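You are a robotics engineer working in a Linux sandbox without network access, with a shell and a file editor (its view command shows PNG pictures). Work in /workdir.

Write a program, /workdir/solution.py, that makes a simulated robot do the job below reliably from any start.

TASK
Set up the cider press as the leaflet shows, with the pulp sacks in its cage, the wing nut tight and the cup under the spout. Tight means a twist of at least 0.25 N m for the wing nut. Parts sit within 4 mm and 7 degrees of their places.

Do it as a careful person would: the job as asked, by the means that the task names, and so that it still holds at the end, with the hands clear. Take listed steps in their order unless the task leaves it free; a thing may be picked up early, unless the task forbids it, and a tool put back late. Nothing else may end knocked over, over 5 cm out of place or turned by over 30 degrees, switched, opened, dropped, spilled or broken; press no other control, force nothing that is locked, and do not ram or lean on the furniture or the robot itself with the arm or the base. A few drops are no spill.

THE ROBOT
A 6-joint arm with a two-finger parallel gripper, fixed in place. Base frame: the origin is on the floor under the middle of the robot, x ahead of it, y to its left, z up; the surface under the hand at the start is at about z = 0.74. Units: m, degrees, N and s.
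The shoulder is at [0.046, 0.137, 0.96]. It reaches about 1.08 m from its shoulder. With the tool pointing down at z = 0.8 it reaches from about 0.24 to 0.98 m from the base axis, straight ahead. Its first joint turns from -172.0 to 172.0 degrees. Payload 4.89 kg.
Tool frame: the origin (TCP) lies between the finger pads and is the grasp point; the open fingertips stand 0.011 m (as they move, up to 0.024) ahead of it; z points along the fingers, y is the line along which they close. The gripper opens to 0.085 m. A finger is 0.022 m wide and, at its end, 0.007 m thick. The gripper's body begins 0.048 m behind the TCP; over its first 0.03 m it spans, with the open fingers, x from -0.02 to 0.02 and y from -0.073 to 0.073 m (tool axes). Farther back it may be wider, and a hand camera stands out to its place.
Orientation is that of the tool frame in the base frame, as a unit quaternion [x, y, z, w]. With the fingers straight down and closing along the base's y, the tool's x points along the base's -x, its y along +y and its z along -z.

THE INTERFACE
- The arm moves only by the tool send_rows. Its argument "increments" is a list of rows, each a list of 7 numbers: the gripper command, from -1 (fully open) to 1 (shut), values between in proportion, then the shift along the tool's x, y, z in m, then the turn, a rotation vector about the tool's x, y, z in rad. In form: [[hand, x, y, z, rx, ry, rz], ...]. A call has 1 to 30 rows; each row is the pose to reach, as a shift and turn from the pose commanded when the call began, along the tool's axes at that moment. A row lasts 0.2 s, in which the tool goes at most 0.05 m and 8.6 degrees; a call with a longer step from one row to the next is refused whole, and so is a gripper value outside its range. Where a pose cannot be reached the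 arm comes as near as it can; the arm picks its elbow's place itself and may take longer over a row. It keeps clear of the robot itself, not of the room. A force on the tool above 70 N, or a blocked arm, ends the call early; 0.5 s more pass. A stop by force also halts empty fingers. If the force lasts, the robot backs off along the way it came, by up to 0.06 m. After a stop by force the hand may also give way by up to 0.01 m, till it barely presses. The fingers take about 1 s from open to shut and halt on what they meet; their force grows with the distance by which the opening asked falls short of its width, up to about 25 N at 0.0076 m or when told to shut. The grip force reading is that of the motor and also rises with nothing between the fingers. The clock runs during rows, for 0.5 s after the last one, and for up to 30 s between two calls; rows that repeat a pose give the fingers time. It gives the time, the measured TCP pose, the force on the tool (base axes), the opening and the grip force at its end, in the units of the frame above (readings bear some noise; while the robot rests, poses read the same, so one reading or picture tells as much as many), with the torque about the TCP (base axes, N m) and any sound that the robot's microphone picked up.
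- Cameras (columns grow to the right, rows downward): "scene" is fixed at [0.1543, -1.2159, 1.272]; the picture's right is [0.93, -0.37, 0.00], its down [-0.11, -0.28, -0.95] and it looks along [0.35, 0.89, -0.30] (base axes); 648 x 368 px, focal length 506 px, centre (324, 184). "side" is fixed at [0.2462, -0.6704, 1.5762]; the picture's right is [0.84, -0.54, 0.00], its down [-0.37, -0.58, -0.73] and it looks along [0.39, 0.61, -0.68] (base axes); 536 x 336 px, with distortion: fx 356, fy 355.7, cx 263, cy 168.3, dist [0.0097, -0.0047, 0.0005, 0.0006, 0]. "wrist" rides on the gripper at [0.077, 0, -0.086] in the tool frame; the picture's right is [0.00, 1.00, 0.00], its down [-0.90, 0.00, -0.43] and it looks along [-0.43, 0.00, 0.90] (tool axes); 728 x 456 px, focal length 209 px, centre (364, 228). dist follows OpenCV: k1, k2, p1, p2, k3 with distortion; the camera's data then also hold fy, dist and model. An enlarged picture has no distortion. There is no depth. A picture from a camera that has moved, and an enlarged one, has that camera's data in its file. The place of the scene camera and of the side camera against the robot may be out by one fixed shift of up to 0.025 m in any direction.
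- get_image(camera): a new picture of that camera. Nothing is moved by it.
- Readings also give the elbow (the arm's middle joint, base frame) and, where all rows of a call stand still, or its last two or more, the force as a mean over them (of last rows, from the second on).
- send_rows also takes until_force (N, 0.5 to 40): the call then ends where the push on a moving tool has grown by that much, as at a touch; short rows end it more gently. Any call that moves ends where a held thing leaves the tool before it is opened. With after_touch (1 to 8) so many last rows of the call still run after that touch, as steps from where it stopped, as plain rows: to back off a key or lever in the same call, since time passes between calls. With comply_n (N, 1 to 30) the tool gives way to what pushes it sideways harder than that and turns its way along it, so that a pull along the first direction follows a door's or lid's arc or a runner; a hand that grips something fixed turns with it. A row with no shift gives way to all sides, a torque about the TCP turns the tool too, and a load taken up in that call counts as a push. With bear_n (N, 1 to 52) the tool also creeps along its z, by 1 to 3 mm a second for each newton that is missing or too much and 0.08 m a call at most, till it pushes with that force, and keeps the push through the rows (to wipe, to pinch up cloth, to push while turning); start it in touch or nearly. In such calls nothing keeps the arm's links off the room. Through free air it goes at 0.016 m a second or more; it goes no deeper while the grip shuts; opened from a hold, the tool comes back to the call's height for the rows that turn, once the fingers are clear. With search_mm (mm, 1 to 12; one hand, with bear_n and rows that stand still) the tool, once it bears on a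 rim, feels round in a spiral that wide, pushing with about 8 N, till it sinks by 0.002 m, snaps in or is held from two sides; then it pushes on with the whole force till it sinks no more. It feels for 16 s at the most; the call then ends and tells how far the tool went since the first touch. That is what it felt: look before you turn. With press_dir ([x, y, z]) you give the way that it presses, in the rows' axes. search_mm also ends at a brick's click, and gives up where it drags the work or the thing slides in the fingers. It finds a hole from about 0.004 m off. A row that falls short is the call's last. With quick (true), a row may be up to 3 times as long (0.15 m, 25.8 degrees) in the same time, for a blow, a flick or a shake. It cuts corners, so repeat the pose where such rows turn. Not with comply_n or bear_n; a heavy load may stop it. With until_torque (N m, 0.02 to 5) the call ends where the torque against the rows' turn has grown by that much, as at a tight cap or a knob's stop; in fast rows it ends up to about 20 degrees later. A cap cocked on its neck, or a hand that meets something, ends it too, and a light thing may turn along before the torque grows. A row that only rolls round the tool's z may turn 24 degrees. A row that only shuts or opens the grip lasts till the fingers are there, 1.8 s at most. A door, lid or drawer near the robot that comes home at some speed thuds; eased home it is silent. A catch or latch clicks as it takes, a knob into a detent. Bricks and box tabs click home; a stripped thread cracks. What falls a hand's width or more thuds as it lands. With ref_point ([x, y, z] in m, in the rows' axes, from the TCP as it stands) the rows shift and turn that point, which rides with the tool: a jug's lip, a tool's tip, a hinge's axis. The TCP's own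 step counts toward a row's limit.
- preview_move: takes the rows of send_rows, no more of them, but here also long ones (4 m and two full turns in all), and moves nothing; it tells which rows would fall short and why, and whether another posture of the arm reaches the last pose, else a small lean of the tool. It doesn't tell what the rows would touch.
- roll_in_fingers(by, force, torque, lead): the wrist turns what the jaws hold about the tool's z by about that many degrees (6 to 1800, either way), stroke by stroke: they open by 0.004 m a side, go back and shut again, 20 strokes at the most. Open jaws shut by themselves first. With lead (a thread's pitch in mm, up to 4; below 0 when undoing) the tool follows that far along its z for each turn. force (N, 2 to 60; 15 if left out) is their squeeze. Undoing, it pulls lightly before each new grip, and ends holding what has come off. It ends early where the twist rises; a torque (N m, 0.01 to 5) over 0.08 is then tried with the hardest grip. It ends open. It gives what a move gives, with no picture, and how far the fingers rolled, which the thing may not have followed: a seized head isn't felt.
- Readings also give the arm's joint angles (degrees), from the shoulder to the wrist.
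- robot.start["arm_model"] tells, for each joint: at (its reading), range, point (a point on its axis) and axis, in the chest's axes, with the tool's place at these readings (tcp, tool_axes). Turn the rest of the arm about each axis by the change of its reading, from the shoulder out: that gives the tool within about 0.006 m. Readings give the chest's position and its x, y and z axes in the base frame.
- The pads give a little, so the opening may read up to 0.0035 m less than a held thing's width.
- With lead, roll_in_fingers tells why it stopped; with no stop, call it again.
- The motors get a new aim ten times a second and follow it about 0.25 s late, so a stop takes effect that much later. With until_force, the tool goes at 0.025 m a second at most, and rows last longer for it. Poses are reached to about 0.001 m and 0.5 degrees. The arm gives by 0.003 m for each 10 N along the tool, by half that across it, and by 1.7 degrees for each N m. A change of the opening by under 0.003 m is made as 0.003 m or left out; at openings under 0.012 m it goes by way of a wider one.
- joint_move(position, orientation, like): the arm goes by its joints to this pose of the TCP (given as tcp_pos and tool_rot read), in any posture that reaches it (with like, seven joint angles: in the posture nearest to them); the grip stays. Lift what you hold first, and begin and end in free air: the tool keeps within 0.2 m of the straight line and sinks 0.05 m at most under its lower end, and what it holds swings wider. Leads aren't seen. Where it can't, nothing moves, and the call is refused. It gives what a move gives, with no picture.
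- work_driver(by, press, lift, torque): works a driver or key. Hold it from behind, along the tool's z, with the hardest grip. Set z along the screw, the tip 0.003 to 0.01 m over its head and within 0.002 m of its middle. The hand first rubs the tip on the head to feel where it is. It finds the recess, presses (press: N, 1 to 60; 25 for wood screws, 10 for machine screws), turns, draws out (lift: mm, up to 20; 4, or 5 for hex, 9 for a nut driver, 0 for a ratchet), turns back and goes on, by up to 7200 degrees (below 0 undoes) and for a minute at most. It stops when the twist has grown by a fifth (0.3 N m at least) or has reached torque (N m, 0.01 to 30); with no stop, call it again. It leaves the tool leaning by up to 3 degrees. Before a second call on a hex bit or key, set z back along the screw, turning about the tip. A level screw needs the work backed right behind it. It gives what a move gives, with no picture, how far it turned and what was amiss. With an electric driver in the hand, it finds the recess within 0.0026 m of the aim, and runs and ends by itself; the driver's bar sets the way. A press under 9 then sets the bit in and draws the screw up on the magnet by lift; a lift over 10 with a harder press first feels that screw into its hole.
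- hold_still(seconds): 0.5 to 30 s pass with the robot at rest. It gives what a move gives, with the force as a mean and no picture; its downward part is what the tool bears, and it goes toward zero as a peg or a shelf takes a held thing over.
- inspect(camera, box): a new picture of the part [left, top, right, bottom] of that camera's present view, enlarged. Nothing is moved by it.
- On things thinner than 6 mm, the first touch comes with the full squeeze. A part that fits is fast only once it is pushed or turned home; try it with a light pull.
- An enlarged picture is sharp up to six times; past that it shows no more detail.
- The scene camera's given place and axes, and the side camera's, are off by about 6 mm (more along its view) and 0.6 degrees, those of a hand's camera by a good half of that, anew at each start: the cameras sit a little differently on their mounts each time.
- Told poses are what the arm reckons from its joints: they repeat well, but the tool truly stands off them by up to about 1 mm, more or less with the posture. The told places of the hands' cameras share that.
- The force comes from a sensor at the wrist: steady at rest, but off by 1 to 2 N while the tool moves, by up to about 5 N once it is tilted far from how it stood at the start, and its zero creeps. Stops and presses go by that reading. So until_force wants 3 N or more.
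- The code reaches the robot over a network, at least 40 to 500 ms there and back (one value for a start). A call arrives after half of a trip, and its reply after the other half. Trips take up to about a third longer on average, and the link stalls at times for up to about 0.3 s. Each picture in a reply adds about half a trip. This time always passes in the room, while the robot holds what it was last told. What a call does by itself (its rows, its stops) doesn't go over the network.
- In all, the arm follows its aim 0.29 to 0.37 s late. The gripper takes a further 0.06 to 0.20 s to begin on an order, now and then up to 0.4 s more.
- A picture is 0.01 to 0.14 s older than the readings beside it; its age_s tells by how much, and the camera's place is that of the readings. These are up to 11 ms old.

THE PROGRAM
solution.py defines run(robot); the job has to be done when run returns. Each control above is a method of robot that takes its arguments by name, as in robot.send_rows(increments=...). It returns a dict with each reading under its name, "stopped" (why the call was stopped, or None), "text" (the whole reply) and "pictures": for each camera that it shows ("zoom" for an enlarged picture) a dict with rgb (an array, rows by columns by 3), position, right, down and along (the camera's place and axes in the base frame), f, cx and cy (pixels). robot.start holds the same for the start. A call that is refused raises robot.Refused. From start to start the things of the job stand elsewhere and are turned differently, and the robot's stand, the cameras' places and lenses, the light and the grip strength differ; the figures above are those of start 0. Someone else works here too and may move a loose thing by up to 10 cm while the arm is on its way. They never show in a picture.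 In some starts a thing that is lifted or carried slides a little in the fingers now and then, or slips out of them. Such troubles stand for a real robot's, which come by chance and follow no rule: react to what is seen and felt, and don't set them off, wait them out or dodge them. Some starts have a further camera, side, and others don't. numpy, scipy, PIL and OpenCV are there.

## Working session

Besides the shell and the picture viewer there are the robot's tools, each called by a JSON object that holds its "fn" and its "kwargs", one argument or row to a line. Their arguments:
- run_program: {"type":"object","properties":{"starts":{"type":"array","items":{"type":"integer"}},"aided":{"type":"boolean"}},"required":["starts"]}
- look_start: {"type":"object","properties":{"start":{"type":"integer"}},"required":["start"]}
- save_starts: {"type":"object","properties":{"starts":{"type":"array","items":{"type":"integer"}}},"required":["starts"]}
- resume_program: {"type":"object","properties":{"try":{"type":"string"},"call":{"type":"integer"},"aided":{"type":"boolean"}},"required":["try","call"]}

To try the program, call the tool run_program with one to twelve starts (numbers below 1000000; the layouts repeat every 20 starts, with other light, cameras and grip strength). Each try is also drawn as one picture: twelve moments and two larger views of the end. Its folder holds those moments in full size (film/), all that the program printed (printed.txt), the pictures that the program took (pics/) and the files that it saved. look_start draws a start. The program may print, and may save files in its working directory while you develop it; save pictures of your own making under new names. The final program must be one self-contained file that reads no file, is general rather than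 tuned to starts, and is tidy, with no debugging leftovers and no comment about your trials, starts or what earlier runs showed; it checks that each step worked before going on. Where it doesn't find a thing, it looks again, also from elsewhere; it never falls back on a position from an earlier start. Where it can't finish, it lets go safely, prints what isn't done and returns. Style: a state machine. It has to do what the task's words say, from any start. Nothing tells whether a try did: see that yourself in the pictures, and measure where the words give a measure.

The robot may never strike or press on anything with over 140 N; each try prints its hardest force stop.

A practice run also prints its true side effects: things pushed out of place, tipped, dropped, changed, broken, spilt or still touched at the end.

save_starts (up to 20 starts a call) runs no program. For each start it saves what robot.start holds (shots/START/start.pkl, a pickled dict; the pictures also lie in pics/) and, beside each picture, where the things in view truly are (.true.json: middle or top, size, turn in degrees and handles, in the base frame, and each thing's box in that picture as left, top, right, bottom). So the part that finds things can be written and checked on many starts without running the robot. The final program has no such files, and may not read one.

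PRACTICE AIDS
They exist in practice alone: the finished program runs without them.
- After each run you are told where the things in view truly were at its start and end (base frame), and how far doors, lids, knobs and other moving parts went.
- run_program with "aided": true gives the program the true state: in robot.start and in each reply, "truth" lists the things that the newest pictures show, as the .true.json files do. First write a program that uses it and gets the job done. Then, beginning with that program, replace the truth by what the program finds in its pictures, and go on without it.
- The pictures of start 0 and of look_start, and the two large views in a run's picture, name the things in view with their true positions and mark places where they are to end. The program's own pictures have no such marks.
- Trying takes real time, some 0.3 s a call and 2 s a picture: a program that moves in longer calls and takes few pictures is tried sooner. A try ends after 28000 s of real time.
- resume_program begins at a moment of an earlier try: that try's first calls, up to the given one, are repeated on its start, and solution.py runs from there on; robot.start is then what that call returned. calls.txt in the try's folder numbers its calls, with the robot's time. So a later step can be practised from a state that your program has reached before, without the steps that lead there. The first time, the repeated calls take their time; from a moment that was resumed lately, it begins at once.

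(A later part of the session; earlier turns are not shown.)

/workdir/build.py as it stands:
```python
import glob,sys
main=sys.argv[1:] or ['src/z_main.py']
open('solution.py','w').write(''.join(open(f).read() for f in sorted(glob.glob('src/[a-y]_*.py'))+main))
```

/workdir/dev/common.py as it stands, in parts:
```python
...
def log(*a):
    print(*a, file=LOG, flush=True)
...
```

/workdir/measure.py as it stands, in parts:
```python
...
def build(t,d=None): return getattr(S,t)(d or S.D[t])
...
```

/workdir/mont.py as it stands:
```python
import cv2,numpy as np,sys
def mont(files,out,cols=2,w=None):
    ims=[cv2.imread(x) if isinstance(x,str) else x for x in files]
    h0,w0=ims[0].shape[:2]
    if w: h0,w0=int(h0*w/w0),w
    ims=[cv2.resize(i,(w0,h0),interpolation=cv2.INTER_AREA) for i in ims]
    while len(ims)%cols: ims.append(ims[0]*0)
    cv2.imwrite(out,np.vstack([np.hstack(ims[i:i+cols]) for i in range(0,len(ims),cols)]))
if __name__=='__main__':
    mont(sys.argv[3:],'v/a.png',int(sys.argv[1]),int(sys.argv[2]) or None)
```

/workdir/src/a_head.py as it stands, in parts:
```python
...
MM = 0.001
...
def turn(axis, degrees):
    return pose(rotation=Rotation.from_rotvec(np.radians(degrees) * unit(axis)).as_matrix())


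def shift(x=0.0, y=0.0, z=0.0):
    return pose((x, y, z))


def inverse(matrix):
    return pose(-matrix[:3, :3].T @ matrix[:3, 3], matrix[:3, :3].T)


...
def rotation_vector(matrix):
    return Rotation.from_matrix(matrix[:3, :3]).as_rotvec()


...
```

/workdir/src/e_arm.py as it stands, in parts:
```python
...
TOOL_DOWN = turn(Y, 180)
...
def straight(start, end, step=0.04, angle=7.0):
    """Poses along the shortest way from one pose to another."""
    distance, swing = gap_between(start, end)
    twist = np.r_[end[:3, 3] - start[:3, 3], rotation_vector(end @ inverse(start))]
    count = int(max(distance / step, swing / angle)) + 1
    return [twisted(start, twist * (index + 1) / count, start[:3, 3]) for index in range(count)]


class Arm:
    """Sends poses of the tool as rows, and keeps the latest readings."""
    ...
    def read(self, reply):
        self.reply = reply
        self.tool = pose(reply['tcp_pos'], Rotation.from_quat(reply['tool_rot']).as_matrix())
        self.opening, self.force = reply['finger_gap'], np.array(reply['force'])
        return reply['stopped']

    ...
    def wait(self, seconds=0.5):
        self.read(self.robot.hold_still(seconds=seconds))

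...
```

{"fn": "run_program", "kwargs": {
  "starts": [1,7],
  "aided": true
}}

```text
start 1: the program ran to its end; ended at 764 s after 493 calls; force stops 0; side effects: cp nut is still touched; picture: runs/009_start1/film.png
truly, at the start (base frame, m): cider press stand middle [0.75, 0.145, 0.863], turned -90.0 degrees; drain disc middle [0.855, -0.06, 0.764], turned -90.0 degrees; spindle sleeve middle [0.749, 0.381, 0.794], turned 107.0 degrees; low eyed cage half middle [0.869, 0.49, 0.802], turned -90.0 degrees; high eyed cage half middle [0.73, 0.549, 0.802], turned 64.0 degrees; cage pin middle [0.9, 0.308, 0.798], turned -90.0 degrees; apple pulp sack middle [0.567, 0.45, 0.775], turned 75.0 degrees; half moon plank middle [0.714, -0.062, 0.767], turned -90.0 degrees; pressing block middle [0.634, -0.062, 0.765], turned 0.0 degrees; cage pin middle [0.85, 0.308, 0.798], turned -90.0 degrees; apple pulp sack middle [0.647, 0.373, 0.787], turned -90.0 degrees; half moon plank middle [0.69, -0.283, 0.767], turned 103.0 degrees; pressing block middle [0.557, -0.279, 0.753], turned 137.0 degrees; thrust plate middle [0.886, -0.282, 0.763], turned 180.0 degrees; cider cup middle [0.733, 0.293, 0.776], turned -47.0 degrees; wing nut middle [0.79, -0.23, 0.768], turned -90.0 degrees
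truly, at the end (base frame, m): cider press stand middle [0.75, 0.145, 0.863], turned -90.0 degrees; drain disc middle [0.782, 0.145, 0.842], turned -88.0 degrees; spindle sleeve middle [0.782, 0.145, 0.896], turned 100.0 degrees; low eyed cage half middle [0.817, 0.144, 0.88], turned -89.0 degrees; high eyed cage half middle [0.749, 0.144, 0.88], turned 90.0 degrees; cage pin middle [0.782, 0.231, 0.898], turned -179.0 degrees; apple pulp sack middle [0.822, 0.136, 0.873], turned -100.0 degrees; half moon plank middle [0.814, 0.144, 0.923], turned -90.0 degrees; pressing block middle [0.781, 0.171, 0.935], turned 90.0 degrees; cage pin middle [0.784, 0.058, 0.898], turned 19.0 degrees; apple pulp sack middle [0.743, 0.139, 0.873], turned 94.0 degrees; half moon plank middle [0.749, 0.144, 0.923], turned 90.0 degrees; pressing block middle [0.78, 0.118, 0.935], turned 90.0 degrees; thrust plate middle [0.783, 0.144, 0.959], turned -155.0 degrees; cider cup middle [0.733, 0.293, 0.776], turned -47.0 degrees; wing nut middle [0.783, 0.144, 1.012], turned -60.0 degrees

start 7: the program ran to its end; ended at 243 s after 157 calls; force stops 0; side effects: cp cage high is still touched; picture: runs/009_start7/film.png
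truly, at the start (base frame, m): cider press stand middle [0.65, 0.045, 0.863], turned -90.0 degrees; drain disc middle [0.755, -0.16, 0.764], turned -90.0 degrees; spindle sleeve middle [0.787, 0.26, 0.794], turned -102.0 degrees; low eyed cage half middle [0.769, 0.39, 0.802], turned -90.0 degrees; high eyed cage half middle [0.652, 0.39, 0.802], turned -90.0 degrees; cage pin middle [0.799, 0.208, 0.798], turned -90.0 degrees; apple pulp sack middle [0.437, 0.39, 0.775], turned -11.0 degrees; half moon plank middle [0.614, -0.162, 0.767], turned -90.0 degrees; pressing block middle [0.534, -0.162, 0.765], turned 0.0 degrees; cage pin middle [0.749, 0.208, 0.798], turned -90.0 degrees; apple pulp sack middle [0.484, 0.218, 0.783], turned -160.0 degrees; half moon plank middle [0.61, -0.379, 0.767], turned 83.0 degrees; pressing block middle [0.453, -0.25, 0.753], turned 107.0 degrees; thrust plate middle [0.78, -0.33, 0.763], turned -90.0 degrees; cider cup middle [0.625, 0.21, 0.776], turned -90.0 degrees; wing nut middle [0.69, -0.33, 0.768], turned -90.0 degrees
truly, at the end (base frame, m): cider press stand middle [0.65, 0.045, 0.863], turned -90.0 degrees; drain disc middle [0.682, 0.045, 0.842], turned -62.0 degrees; spindle sleeve middle [0.682, 0.044, 0.896], turned -128.0 degrees; low eyed cage half middle [0.716, 0.044, 0.88], turned -90.0 degrees; high eyed cage half middle [0.647, 0.047, 0.888], turned 90.0 degrees; cage pin middle [0.799, 0.208, 0.798], turned -90.0 degrees; apple pulp sack middle [0.437, 0.39, 0.775], turned -11.0 degrees; half moon plank middle [0.614, -0.162, 0.767], turned -90.0 degrees; pressing block middle [0.534, -0.162, 0.765], turned 0.0 degrees; cage pin middle [0.749, 0.208, 0.798], turned -90.0 degrees; apple pulp sack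 middle [0.484, 0.218, 0.783], turned -160.0 degrees; half moon plank middle [0.61, -0.379, 0.767], turned 83.0 degrees; pressing block middle [0.453, -0.25, 0.753], turned 107.0 degrees; thrust plate middle [0.78, -0.33, 0.763], turned -90.0 degrees; cider cup middle [0.625, 0.21, 0.776], turned -90.0 degrees; wing nut middle [0.69, -0.33, 0.768], turned -90.0 degrees
high-eyed cage half ile "solution.py", line 967, in follow
    raise Trouble(f'the arm was stopped: {stopped or "out of reach"}')
<run_path>.Trouble: the arm was stopped: stopped in row 9: the force on the tool changed by as much as was asked; the commanded pose now lies on the row's line, as far along as the tool got
```

```bash
cd /workdir && grep -E "^==.*(find_part|set_down)|fit |hold " runs/009_start1/log.txt | grep -v set_down | cut -c1-170; tail -22 runs/009_start7/log.txt | cut -c1-220 | head -12
```

```text
== find_part drain disc #25 t45
  fit disc sup 0.71 moved [-0.2  1.3 -0.3] [ 0.1 -0.7  0.5] tilt 0.2 | vs truth [ 1.   1.5 -0.7] yaw -0.8 tilt 0
  fit disc sup 0.80 moved [-0.  -0.   1.2] [-0.1 -0.1 -0.7] tilt 0.3 | vs truth [0.9 1.5 0.5] yaw -1.5 tilt 0
  hold sup 0.85 shift(tool) [-1.2  1.   1.1] turn [-3.9  0.1 -4.3] | vs truth [1.3 1.6 1.6] tilt 0.3/0
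  fit disc sup 0.83 moved [-0.7 -0.3 -0.8] [ 0.2 -0.   0.4] tilt 0.2 | vs truth [0.4 1.5 1. ] yaw -1.9 tilt 0
== find_part spindle sleeve #61 t106
  fit sleeve sup 0.61 moved [-1.   0.1 -0.4] [0.3 0.7 4.2] tilt 0.3 | vs truth [ 0.7  1.5 -0.2] yaw -27.6 tilt 0
  fit sleeve sup 0.59 moved [ 0.1 -0.1  0.3] [-0.1 -0.1 -2.6] tilt 0.2 | vs truth [0.7 1.5 0.2] yaw -30.3 tilt 0
  hold sup 0.80 shift(tool) [-1.5  0.9 -0.8] turn [ 0.8 -0.3  0.2] | vs truth [1.  1.4 1.6] tilt 0.9/0
  fit sleeve sup 0.74 moved [ 0.3  0.2 -1.4] [ 0.  -0.1  1.2] tilt 0.0 | vs truth [0.7 1.8 0.3] yaw -37.1 tilt 0
== find_part low-eyed cage half #98 t162
  fit low half sup 0.76 moved [-1.2  0.6  1.2] [-0.2  0.5  0. ] tilt 0.2 | vs truth [-0.5  1.7  1.7] yaw -0.2 tilt 0
  fit low half sup 0.70 moved [ 0.   0.1 -0.7] [ 0.1 -0.2 -0.1] tilt 0.3 | vs truth [-0.7  1.7  1.1] yaw -0.3 tilt 0
  hold sup 0.56 shift(tool) [ 0.7  2.6 -1.4] turn [-1.1  0.4  0.2] | vs truth [-1.2  0.7  1. ] tilt 1.1/1
  fit low half sup 0.61 moved [ 1.3  0.2 -1.7] [ 0.1  0.2 -0.3] tilt 0.1 | vs truth [-0.6  1.6  0.2] yaw -0.5 tilt 0
== find_part high-eyed cage half #130 t209
  fit high half sup 0.76 moved [ 0.6  0.  -1. ] [ 0.1 -0.2 -0.1] tilt 0.3 | vs truth [1. 1. 1.] yaw -0.1 tilt 0
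  fit high half sup 0.64 moved [ 0.1 -0.3 -0.4] [-0.3  0.1 -0.1] tilt 0.5 | vs truth [0.9 1.2 0.5] yaw -0.2 tilt 0
  hold sup 0.53 shift(tool) [ 0.2 -0.1 -0.2] turn [ 0.4  0.9 -0.6] | vs truth [0.9 0.9 0.7] tilt 1.3/1
  fit high half sup 0.54 moved [-0.9 -0.1 -1.9] [ 0.4 -0.1 -0. ] tilt 0.5 | vs truth [2.  1.5 0. ] yaw -0.3 tilt 0
== find_part left cage pin #162 t258
  fit pin sup 0.85 moved [-0.5  0.5  1. ] [-0.1  0.2  4.8] tilt 0.2 | vs truth [-0.3  0.6  1. ] yaw 4.8 tilt 2
  fit pin sup 0.77 moved [ 1.6  3.  -0.5] [ 2.  -0.8 -8. ] tilt 2.0 | vs truth [0.3 2.  0.4] yaw -3.2 tilt 2
  hold sup 0.75 shift(tool) [ 0.   0.5 -1.1] turn [ 0.9 -2.8  0.3] | vs truth [0.8 0.7 0.7] tilt 3.0/1
  fit pin sup 0.68 moved [-2.3 -1.1 -1.1] [-0.2  1.4 22.2] tilt 1.4 | vs truth [ 0.7  1.9 -0.1] yaw 17.9 tilt 1
== find_part right cage pin #196 t312
  fit pin sup 0.74 moved [ 0.6  3.6 -0.1] [ 1.7 -1.  13.9] tilt 2.0 | vs truth [-0.   2.1 -0.1] yaw 13.9 tilt 2
  fit pin sup 0.76 moved [0.1 0.3 1.3] [ 0.2 -0.1 -2.3] tilt 2.2 | vs truth [-0.   2.2  1.2] yaw 11.7 tilt 2
  hold sup 0.73 shift(tool) [ 0.4  0.7 -0.2] turn [ 0.7  1.6 -0.4] | vs truth [-0.2 -0.8  1.7] tilt 1.9/1
  fit pin sup 0.60 moved [ 0.4 -2.1 -2.1] [-0.4 -0.  26. ] tilt 0.4 | vs truth [ 1.   1.3 -0.9] yaw 37.7 tilt 0
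== find_part far pulp sack #231 t365
  fit sack sup 0.65 moved [-0.3 -2.7 -1.7] [-2.5  0.3  0.8] tilt 1.9 | vs truth [0.3 2.7 0.9] yaw -0.2 tilt 0
  fit sack sup 0.62 moved [0.3 0.1 0.9] [0.1 0.1 0. ] tilt 1.8 | vs truth [-0.1  2.7  1.7] yaw -0.2 tilt 0
  hold sup 0.71 shift(tool) [0.7 1.4 1.3] turn [ 1.3  0.3 -0.1] | vs truth [0.1 0.7 2.7] tilt 1.0/1
  fit sack sup 0.34 moved [-2.7 -1.4  3.5] [0.2 4.7 0.6] tilt 4.6 | vs truth [-1.8  8.6  2. ] yaw 10.3 tilt 0
== find_part near pulp sack #266 t419
  fit sack sup 0.69 moved [ 1.  -0.4  0.2] [-0.7 -0.6 -0.3] tilt 0.4 | vs truth [0.4 2.1 1.8] yaw -0.5 tilt 0
  fit sack sup 0.67 moved [-0.   1.3  0.8] [ 2.7 -0.2  0. ] tilt 2.5 | vs truth [0.2 1.8 2.7] yaw -0.4 tilt 0
  hold sup 0.68 shift(tool) [ 1.  -1.   1.4] turn [ 0.6 -2.2  2.3] | vs truth [1.1 1.4 4.1] tilt 2.4/2
  fit sack sup 0.68 moved [2.  5.5 0.1] [ 2.9 -1.1  3.3] tilt 3.1 | vs truth [0.5 1.1 2.5] yaw -0.9 tilt 0
== find_part far plank #301 t474
  fit plank sup 0.79 moved [-1.  -0.3  2.1] [0.1 1.5 0.3] tilt 1.1 | vs truth [1.  0.7 0.8] yaw -0.2 tilt 0
  fit plank sup 0.78 moved [ 0.5  0.4 -1.3] [ 0.3 -0.6 -0.1] tilt 0.5 | vs truth [ 1.3  0.9 -0.2] yaw -0.2 tilt 0
  hold sup 0.66 shift(tool) [-0.5  1.1  0. ] turn [-0.6 -1.1  0.1] | vs truth [ 1.6  1.5 -0.1] tilt 1.4/1
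  fit plank sup 0.78 moved [-0.4 -0.1 -1.4] [ 0.3 -0.1  0.5] tilt 0.3 | vs truth [1.  1.8 0.4] yaw 0.2 tilt 0
== find_part near plank #335 t524
  fit plank sup 0.78 moved [-0.7 -0.   0.3] [ 0.4 -0.3  0.1] tilt 0.1 | vs truth [0.6 1.6 0.2] yaw 0.1 tilt 0
  fit plank sup 0.79 moved [ 0.   0.1 -0.1] [ 0.  -0.3  0.1] tilt 0.4 | vs truth [0.6 1.5 0.2] yaw 0.1 tilt 0
  hold sup 0.79 shift(tool) [-0.7  0.8 -0.5] turn [ 0.3 -1.1  0.3] | vs truth [0.3 1.1 0.3] tilt 1.1/0
  fit plank sup 0.73 moved [ 0.8  0.2 -1.6] [ 0.2  0.4 -0.4] tilt 0.5 | vs truth [ 0.7  2.1 -0.2] yaw -0.7 tilt 0
== find_part left block #371 t578
  fit block sup 0.82 moved [ 0.4  0.2 -1.5] [ 0.4 -0.6 -0. ] tilt 0.6 | vs truth [ 1.2  1.1 -0.7] yaw -0.3 tilt 0
  fit block sup 0.79 moved [-0.2  0.1  0.6] [ 0.2 -0.3  0. ] tilt 0.5 | vs truth [ 1.2  0.8 -0.1] yaw -0.3 tilt 0
  hold sup 0.79 shift(tool) [-3.   0.8  1.3] turn [ 0.8 -1.7  0.4] | vs truth [ 2.7  1.6 -0.7] tilt 1.8/0
  fit block sup 0.65 moved [ 2.3  0.  -1.9] [ 1.2 -0.5  0.6] tilt 1.3 | vs truth [-0.1  1.6 -0.1] yaw 0.3 tilt 0
== find_part right block #401 t624
  fit block sup 0.74 moved [-0.1  0.8 -0.5] [-0.   0.5  0.1] tilt 0.8 | vs truth [1.1 1.  0.1] yaw 0.1 tilt 0
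  fit block sup 0.74 moved [ 0.1 -0.   0.1] [ 0.2 -0.9 -0.1] tilt 1.1 | vs truth [1.1 1.1 0.2] yaw -0.0 tilt 0
  hold sup 0.77 shift(tool) [-0.2  1.3  2. ] turn [-0.4 -1.5  0.6] | vs truth [ 3.   1.9 -1.3] tilt 1.8/1
  fit block sup 0.81 moved [ 2.3  0.2 -2.1] [0.9 0.1 0.3] tilt 0.9 | vs truth [ 0.5  1.5 -0.3] yaw 0.0 tilt 0
== find_part thrust plate #437 t676
  fit plate sup 0.74 moved [-1.5  0.7  1.8] [ 1.  -0.2 -1.7] tilt 0.2 | vs truth [0.7 1.3 1.4] yaw 6.2 tilt 0
  fit plate sup 0.75 moved [ 0.1  0.  -0.2] [-0.   0.2 -1.8] tilt 0.2 | vs truth [0.7 1.2 1.2] yaw 4.4 tilt 0
  hold sup 0.69 shift(tool) [-0.5  1.1 -0.1] turn [0.3 0.4 0.1] | vs truth [0.5 2.1 1.3] tilt 0.6/0
  fit plate sup 0.73 moved [ 0.4  0.2 -1.2] [-0.7  0.3  1.6] tilt 0.7 | vs truth [0.4 1.7 0.4] yaw 6.3 tilt 0
== find_part wing nut #473 t732
  fit nut sup 0.78 moved [-0.1  1.2  1. ] [1.  0.6 0.2] tilt 0.5 | vs truth [ 0.7  1.  -0. ] yaw -0.3 tilt 0
  fit nut sup 0.74 moved [-0.  -0.3  0.2] [-0.4  0.3 -0. ] tilt 0.6 | vs truth [0.8 0.8 0.1] yaw -0.3 tilt 0
  hold sup 0.73 shift(tool) [-2.2  0.6 -0.2] turn [0.2 1.8 0.3] | vs truth [1.9 0.  0. ] tilt 1.9/1
  #150 t234 send23  p[ 619.2   84.1 1138.2] F[-0.4 -0.3 -1.2] T[0.02, -0.03, -0.02] gap10.8 g23  
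  #151 t235 send3  p[ 610.3   42.5 1159.2] F[-1.1 -0.4 -1.3] T[0.05, -0.13, -0.01] gap10.8 g24  
  #152 t237 send5  p[610.9  42.7 977.3] F[-0.3  0.  -1.4] T[0.0, -0.01, 0.02] gap10.8 g24  
  hold sup 0.49 shift(tool) [-0.4  0.3 -0.6] turn [0.8 0.2 1.7] | vs truth [-0.  -0.7  0.9] tilt 1.2/1
== set_down high-eyed cage half #153 t237
  #154 t238 send1  p[609.2  42.3 975.9] F[-0.4  0.1 -1.1] T[-0.03, -0.03, -0.02] gap10.8 g24  
  #155 t239 send1  p[609.4  42.2 976.9] F[-0.4  0.6 -0.9] T[-0.1, -0.03, -0.01] gap10.8 g24  
  #156 t240 send1  p[608.6  42.9 975.7] F[-0.4  0.  -1. ] T[-0.02, -0.02, -0.01] gap10.8 g24  
  #157 t243 send9 {'until_force': 5} p[609.4  42.8 939.2] F[-0.5  0.6  0.1] T[-0.04, -0.06, 0.01] gap10.8 g24 stopped in row 9: the force on the tool changed by as much as was asked; the commanded pose now lies on the ro
Traceback (most recent call last):
  File "solution.py", line 1204, in run
    try: job.run()
```

View /workdir/runs/009_start1/film.png

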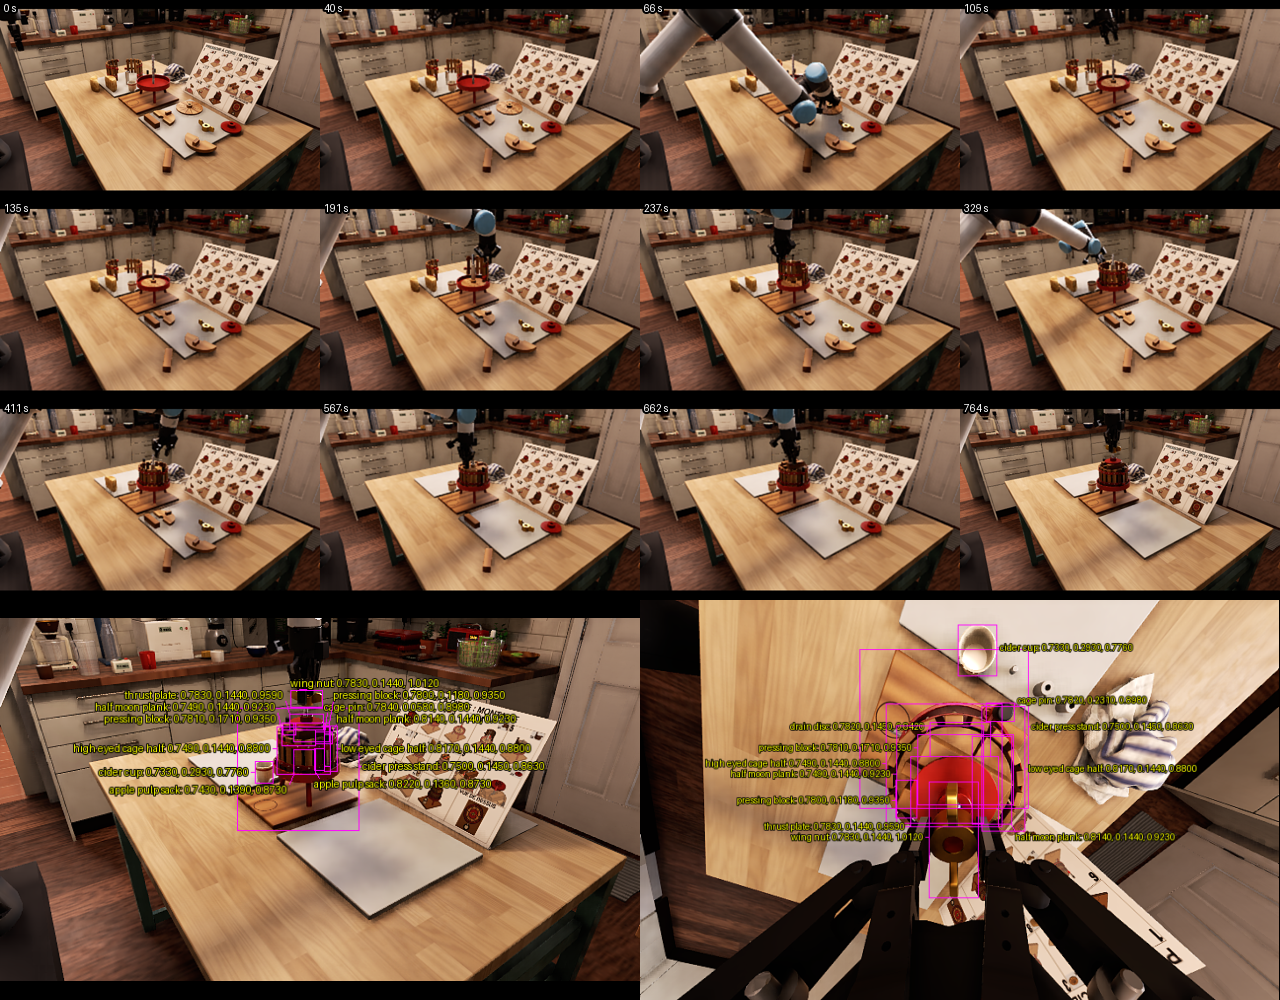

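```bash
cd /workdir
cat > dev/settle.py <<'EOF'
def run(robot):
    np.set_printoptions(precision=2, suppress=True, linewidth=200)
    f=open('log.txt','w')
    arm=Arm(robot); C=arm.tool.copy()
    def send(path,tag,**o):
        nonlocal C
        rows=[[-1]+np.r_[(inverse(C)@T)[:3,3],rotation_vector(inverse(C)@T)].tolist() for T in path]
        arm.read(robot.send_rows(increments=rows,**o)); C=path[-1]
        show(tag)
    def show(tag):
        print(tag,(arm.tool[:3,3]-C[:3,3])/MM,np.degrees(rotation_vector(arm.tool@inverse(C))),file=f,flush=True)
    def hold():
        arm.wait(.5); show('   hold')
    T=shift(.62,.05,1.1)@TOOL_DOWN
    send(straight(C,T),'move');hold();hold()
    for d in [(0,0,-30),(1,0,0),(1,0,0),(-1,0,0),(-1,0,0),(-1,0,0),(0,1,0),(0,1,0),(0,-1,0),(0,-1,0),(0,0,1),(0,0,1),(0,0,-1),(0,0,-1),(0,20,0),(0,-20,0),(20,0,0),(-20,0,0)]:
        send(straight(C,shift(*np.multiply(d,MM))@C),str(d));hold()
    T=shift(.75,.1,1.06)@turn(Z,70)@turn(Y,30)@TOOL_DOWN
    send(straight(C,T),'move');hold();hold()
    send(straight(C,shift(z=-.03)@C,.005),'slow down');hold()
    send(straight(C,shift(z=.03)@C,.005),'slow up');hold()
    send(straight(C,shift(z=-.03)@C,.005),'slow down force',until_force=5);hold()
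EOF
python3 build.py dev/settle.py
```

```text
(no output)
```

{"fn": "run_program", "kwargs": {
  "starts": [7],
  "aided": true
}}

```text
start 7: the program ran to its end; ended at 57 s after 48 calls; force stops 0; side effects: none; picture: runs/010_start7/film.png
truly, at the start (base frame, m): cider press stand middle [0.65, 0.045, 0.863], turned -90.0 degrees; drain disc middle [0.755, -0.16, 0.764], turned -90.0 degrees; spindle sleeve middle [0.787, 0.26, 0.794], turned -102.0 degrees; low eyed cage half middle [0.769, 0.39, 0.802], turned -90.0 degrees; high eyed cage half middle [0.652, 0.39, 0.802], turned -90.0 degrees; cage pin middle [0.799, 0.208, 0.798], turned -90.0 degrees; apple pulp sack middle [0.437, 0.39, 0.775], turned -11.0 degrees; half moon plank middle [0.614, -0.162, 0.767], turned -90.0 degrees; pressing block middle [0.534, -0.162, 0.765], turned 0.0 degrees; cage pin middle [0.749, 0.208, 0.798], turned -90.0 degrees; apple pulp sack middle [0.484, 0.218, 0.783], turned -160.0 degrees; half moon plank middle [0.61, -0.379, 0.767], turned 83.0 degrees; pressing block middle [0.453, -0.25, 0.753], turned 107.0 degrees; thrust plate middle [0.78, -0.33, 0.763], turned -90.0 degrees; cider cup middle [0.625, 0.21, 0.776], turned -90.0 degrees; wing nut middle [0.69, -0.33, 0.768], turned -90.0 degrees
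truly, at the end (base frame, m): cider press stand middle [0.65, 0.045, 0.863], turned -90.0 degrees; drain disc middle [0.755, -0.16, 0.764], turned -90.0 degrees; spindle sleeve middle [0.787, 0.26, 0.794], turned -102.0 degrees; low eyed cage half middle [0.769, 0.39, 0.802], turned -90.0 degrees; high eyed cage half middle [0.652, 0.39, 0.802], turned -90.0 degrees; cage pin middle [0.799, 0.208, 0.798], turned -90.0 degrees; apple pulp sack middle [0.437, 0.39, 0.775], turned -11.0 degrees; half moon plank middle [0.614, -0.162, 0.767], turned -90.0 degrees; pressing block middle [0.534, -0.162, 0.765], turned 0.0 degrees; cage pin middle [0.749, 0.208, 0.798], turned -90.0 degrees; apple pulp sack middle [0.484, 0.218, 0.783], turned -160.0 degrees; half moon plank middle [0.61, -0.379, 0.767], turned 83.0 degrees; pressing block middle [0.453, -0.25, 0.753], turned 107.0 degrees; thrust plate middle [0.78, -0.33, 0.763], turned -90.0 degrees; cider cup middle [0.625, 0.21, 0.776], turned -90.0 degrees; wing nut middle [0.69, -0.33, 0.768], turned -90.0 degrees
```

```bash
cd /workdir && cat runs/010_start7/log.txt | paste - - | cut -c1-150
```

```text
move [-0.1  0.3  0. ] [-0.11  0.11 -0.  ]	   hold [ 0.  -0.2  0. ] [0. 0. 0.]
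   hold [ 0.  -0.2  0. ] [0. 0. 0.]	(0, 0, -30) [ 0.3 -0.1 -0.4] [0. 0. 0.]
   hold [ 0.1 -0.1 -0.4] [0. 0. 0.]	(1, 0, 0) [ 0.4 -0.3  0. ] [0. 0. 0.]
   hold [ 0.2 -0.3  0.2] [0. 0. 0.]	(1, 0, 0) [ 0.5 -0.3 -0.3] [0. 0. 0.]
   hold [ 0.3 -0.4 -0.1] [0. 0. 0.]	(-1, 0, 0) [ 0.1 -0.3 -0.1] [0. 0. 0.]
   hold [ 0.1 -0.2 -0.2] [0. 0. 0.]	(-1, 0, 0) [-0.3 -0.1  0.3] [0. 0. 0.]
   hold [-0.3 -0.   0.2] [0. 0. 0.]	(-1, 0, 0) [ 0.7 -0.1  0.2] [0. 0. 0.]
   hold [ 0.7 -0.1  0.2] [0. 0. 0.]	(0, 1, 0) [ 0.2 -0.6  0.1] [0. 0. 0.]
   hold [ 0.2 -0.6  0.2] [0. 0. 0.]	(0, 1, 0) [ 0. -0.  0.] [0. 0. 0.]
   hold [ 0. -0.  0.] [0. 0. 0.]	(0, -1, 0) [ 0.2 -0.3  0. ] [0. 0. 0.]
   hold [ 0.2 -0.3  0. ] [0. 0. 0.]	(0, -1, 0) [ 0.2 -0.5  0.2] [0. 0. 0.]
   hold [ 0.3 -0.   0.2] [0. 0. 0.]	(0, 0, 1) [ 0.1 -0.2  0. ] [0. 0. 0.]
   hold [ 0.1 -0.2  0. ] [0. 0. 0.]	(0, 0, 1) [ 0.3 -0.1  0. ] [0. 0. 0.]
   hold [ 0.3 -0.1  0. ] [0. 0. 0.]	(0, 0, -1) [ 0.1 -0.4  0.3] [0. 0. 0.]
   hold [ 0.1 -0.4  0.3] [0. 0. 0.]	(0, 0, -1) [ 0.1 -0.1  0.2] [0. 0. 0.]
   hold [ 0.1 -0.1  0.2] [0. 0. 0.]	(0, 20, 0) [ 0.4 -0.3  0.2] [-0.11  0.   -0.  ]
   hold [ 0.5 -0.2  0.4] [0. 0. 0.]	(0, -20, 0) [0.5 0.2 0.5] [0.11 0.   0.  ]
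   hold [0.5 0.2 0.4] [0. 0. 0.]	(20, 0, 0) [-0.2 -0.2 -0.1] [0.   0.11 0.  ]
   hold [-0.2 -0.3  0. ] [0. 0. 0.]	(-20, 0, 0) [ 0.5 -0.1 -0.4] [ 0.   -0.11  0.  ]
   hold [ 0.  -0.1  0. ] [0. 0. 0.]	move [0.  0.  0.4] [-0.1   0.17 -0.19]
   hold [ 0.1 -0.1  0.3] [-0.12  0.16 -0.28]	   hold [ 0.1 -0.1  0.3] [-0.12  0.16 -0.28]
slow down [ 0.2 -0.1  0.4] [-0.12  0.16 -0.28]	   hold [ 0.2 -0.1  0.4] [-0.12  0.16 -0.28]
slow up [0.  0.1 0. ] [-0.06  0.07 -0.26]	   hold [0.1 0.1 0. ] [-0.12  0.16 -0.28]
slow down force [0.4 0.  0.1] [-0.12  0.16 -0.28]	   hold [0.4 0.  0. ] [-0.12  0.16 -0.28]
```

```bash
cd /workdir && awk '/== take far pulp/,/== check far pulp/' runs/009_start1/log.txt | cut -c1-150 | tail -17;  awk '/== set_down near pulp/,/== check near pulp/' runs/009_start1/log.txt | cut -c1-150 | tail -4; ls runs/009_start1/*.jpg | wc -l; python3 mont.py 4 480 runs/009_start1/hold_*.jpg
```

```text
== carry far pulp sack #247 t389
  #248 t390 send3  p[574.6 478.7 954.6] F[ 0.1  1.5 -2.5] T[-0.16, 0.01, 0.04] gap41.3 g32  
  #249 t396 send23  p[ 808.9  130.8 1126.3] F[ 0.   1.2 -3.5] T[-0.17, -0.04, 0.01] gap40.6 g32  
  #250 t397 send1  p[ 820.9  116.6 1135.2] F[-0.5  1.2 -3. ] T[-0.19, -0.08, 0.0] gap40.6 g32  
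  #251 t398 send3  p[ 819.7  118.  1014.9] F[ 0.1  0.9 -2.7] T[-0.16, -0.01, 0.01] gap40.6 g31  
  hold sup 0.71 shift(tool) [0.7 1.4 1.3] turn [ 1.3  0.3 -0.1] | vs truth [0.1 0.7 2.7] tilt 1.0/1
== set_down far pulp sack #252 t398
  #253 t400 send1  p[ 818.3  115.2 1016.7] F[ 0.3  1.  -2.9] T[-0.16, 0.02, 0.02] gap40.6 g31  
  #254 t400 send1  p[ 817.8  117.1 1016. ] F[-0.1  0.8 -2.7] T[-0.14, -0.06, -0.01] gap40.6 g32  
  #255 t402 send1  p[ 817.3  116.2 1015.9] F[-0.1  1.  -3.1] T[-0.15, -0.05, -0.01] gap40.6 g32  
  #256 t405 send11 {'until_force': 5} p[817.8 116.2 963.4] F[ 0.   1.  -2.2] T[-0.19, -0.02, 0.02] gap40.6 g32  
  #257 t406 send1  p[817.8 116.7 962.4] F[ 0.   0.9 -2.7] T[-0.16, -0.03, 0.0] gap40.6 g32  
  #258 t407 send1  p[818.2 116.8 963.8] F[ 0.3  1.  -2.9] T[-0.15, 0.02, 0.01] gap40.6 g32  
  #259 t408 send1  p[817.6 116.  963. ] F[ 0.1  1.  -2.5] T[-0.17, -0.01, 0.02] gap40.6 g32  
  #260 t409 send1  p[817.6 116.  963.1] F[ 0.1  0.8 -0.1] T[-0.05, -0.01, 0.0] gap49.9 g0  mean force: [0.17, 0.85, -0.66]
  #261 t411 send4  p[817.2 115.7 993.8] F[-0.2  1.1 -0.8] T[-0.06, -0.05, -0.01] gap49.9 g0  
== check far pulp sack #261 t411
  #294 t463 send1  p[746.3 114.1 961.2] F[ 0.5  1.1 -3.2] T[-0.15, 0.03, 0.04] gap40.3 g31  
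  #295 t464 send1  p[746.3 114.  961.3] F[ 0.2  1.2 -0.4] T[-0.1, -0.02, 0.03] gap49.6 g0  mean force: [0.11, 1.1, -0.96]
  #296 t466 send4  p[745.8 114.4 991.3] F[ 0.2  1.  -0.5] T[-0.06, 0.01, 0.02] gap49.6 g0  
== check near pulp sack #296 t466
55
```

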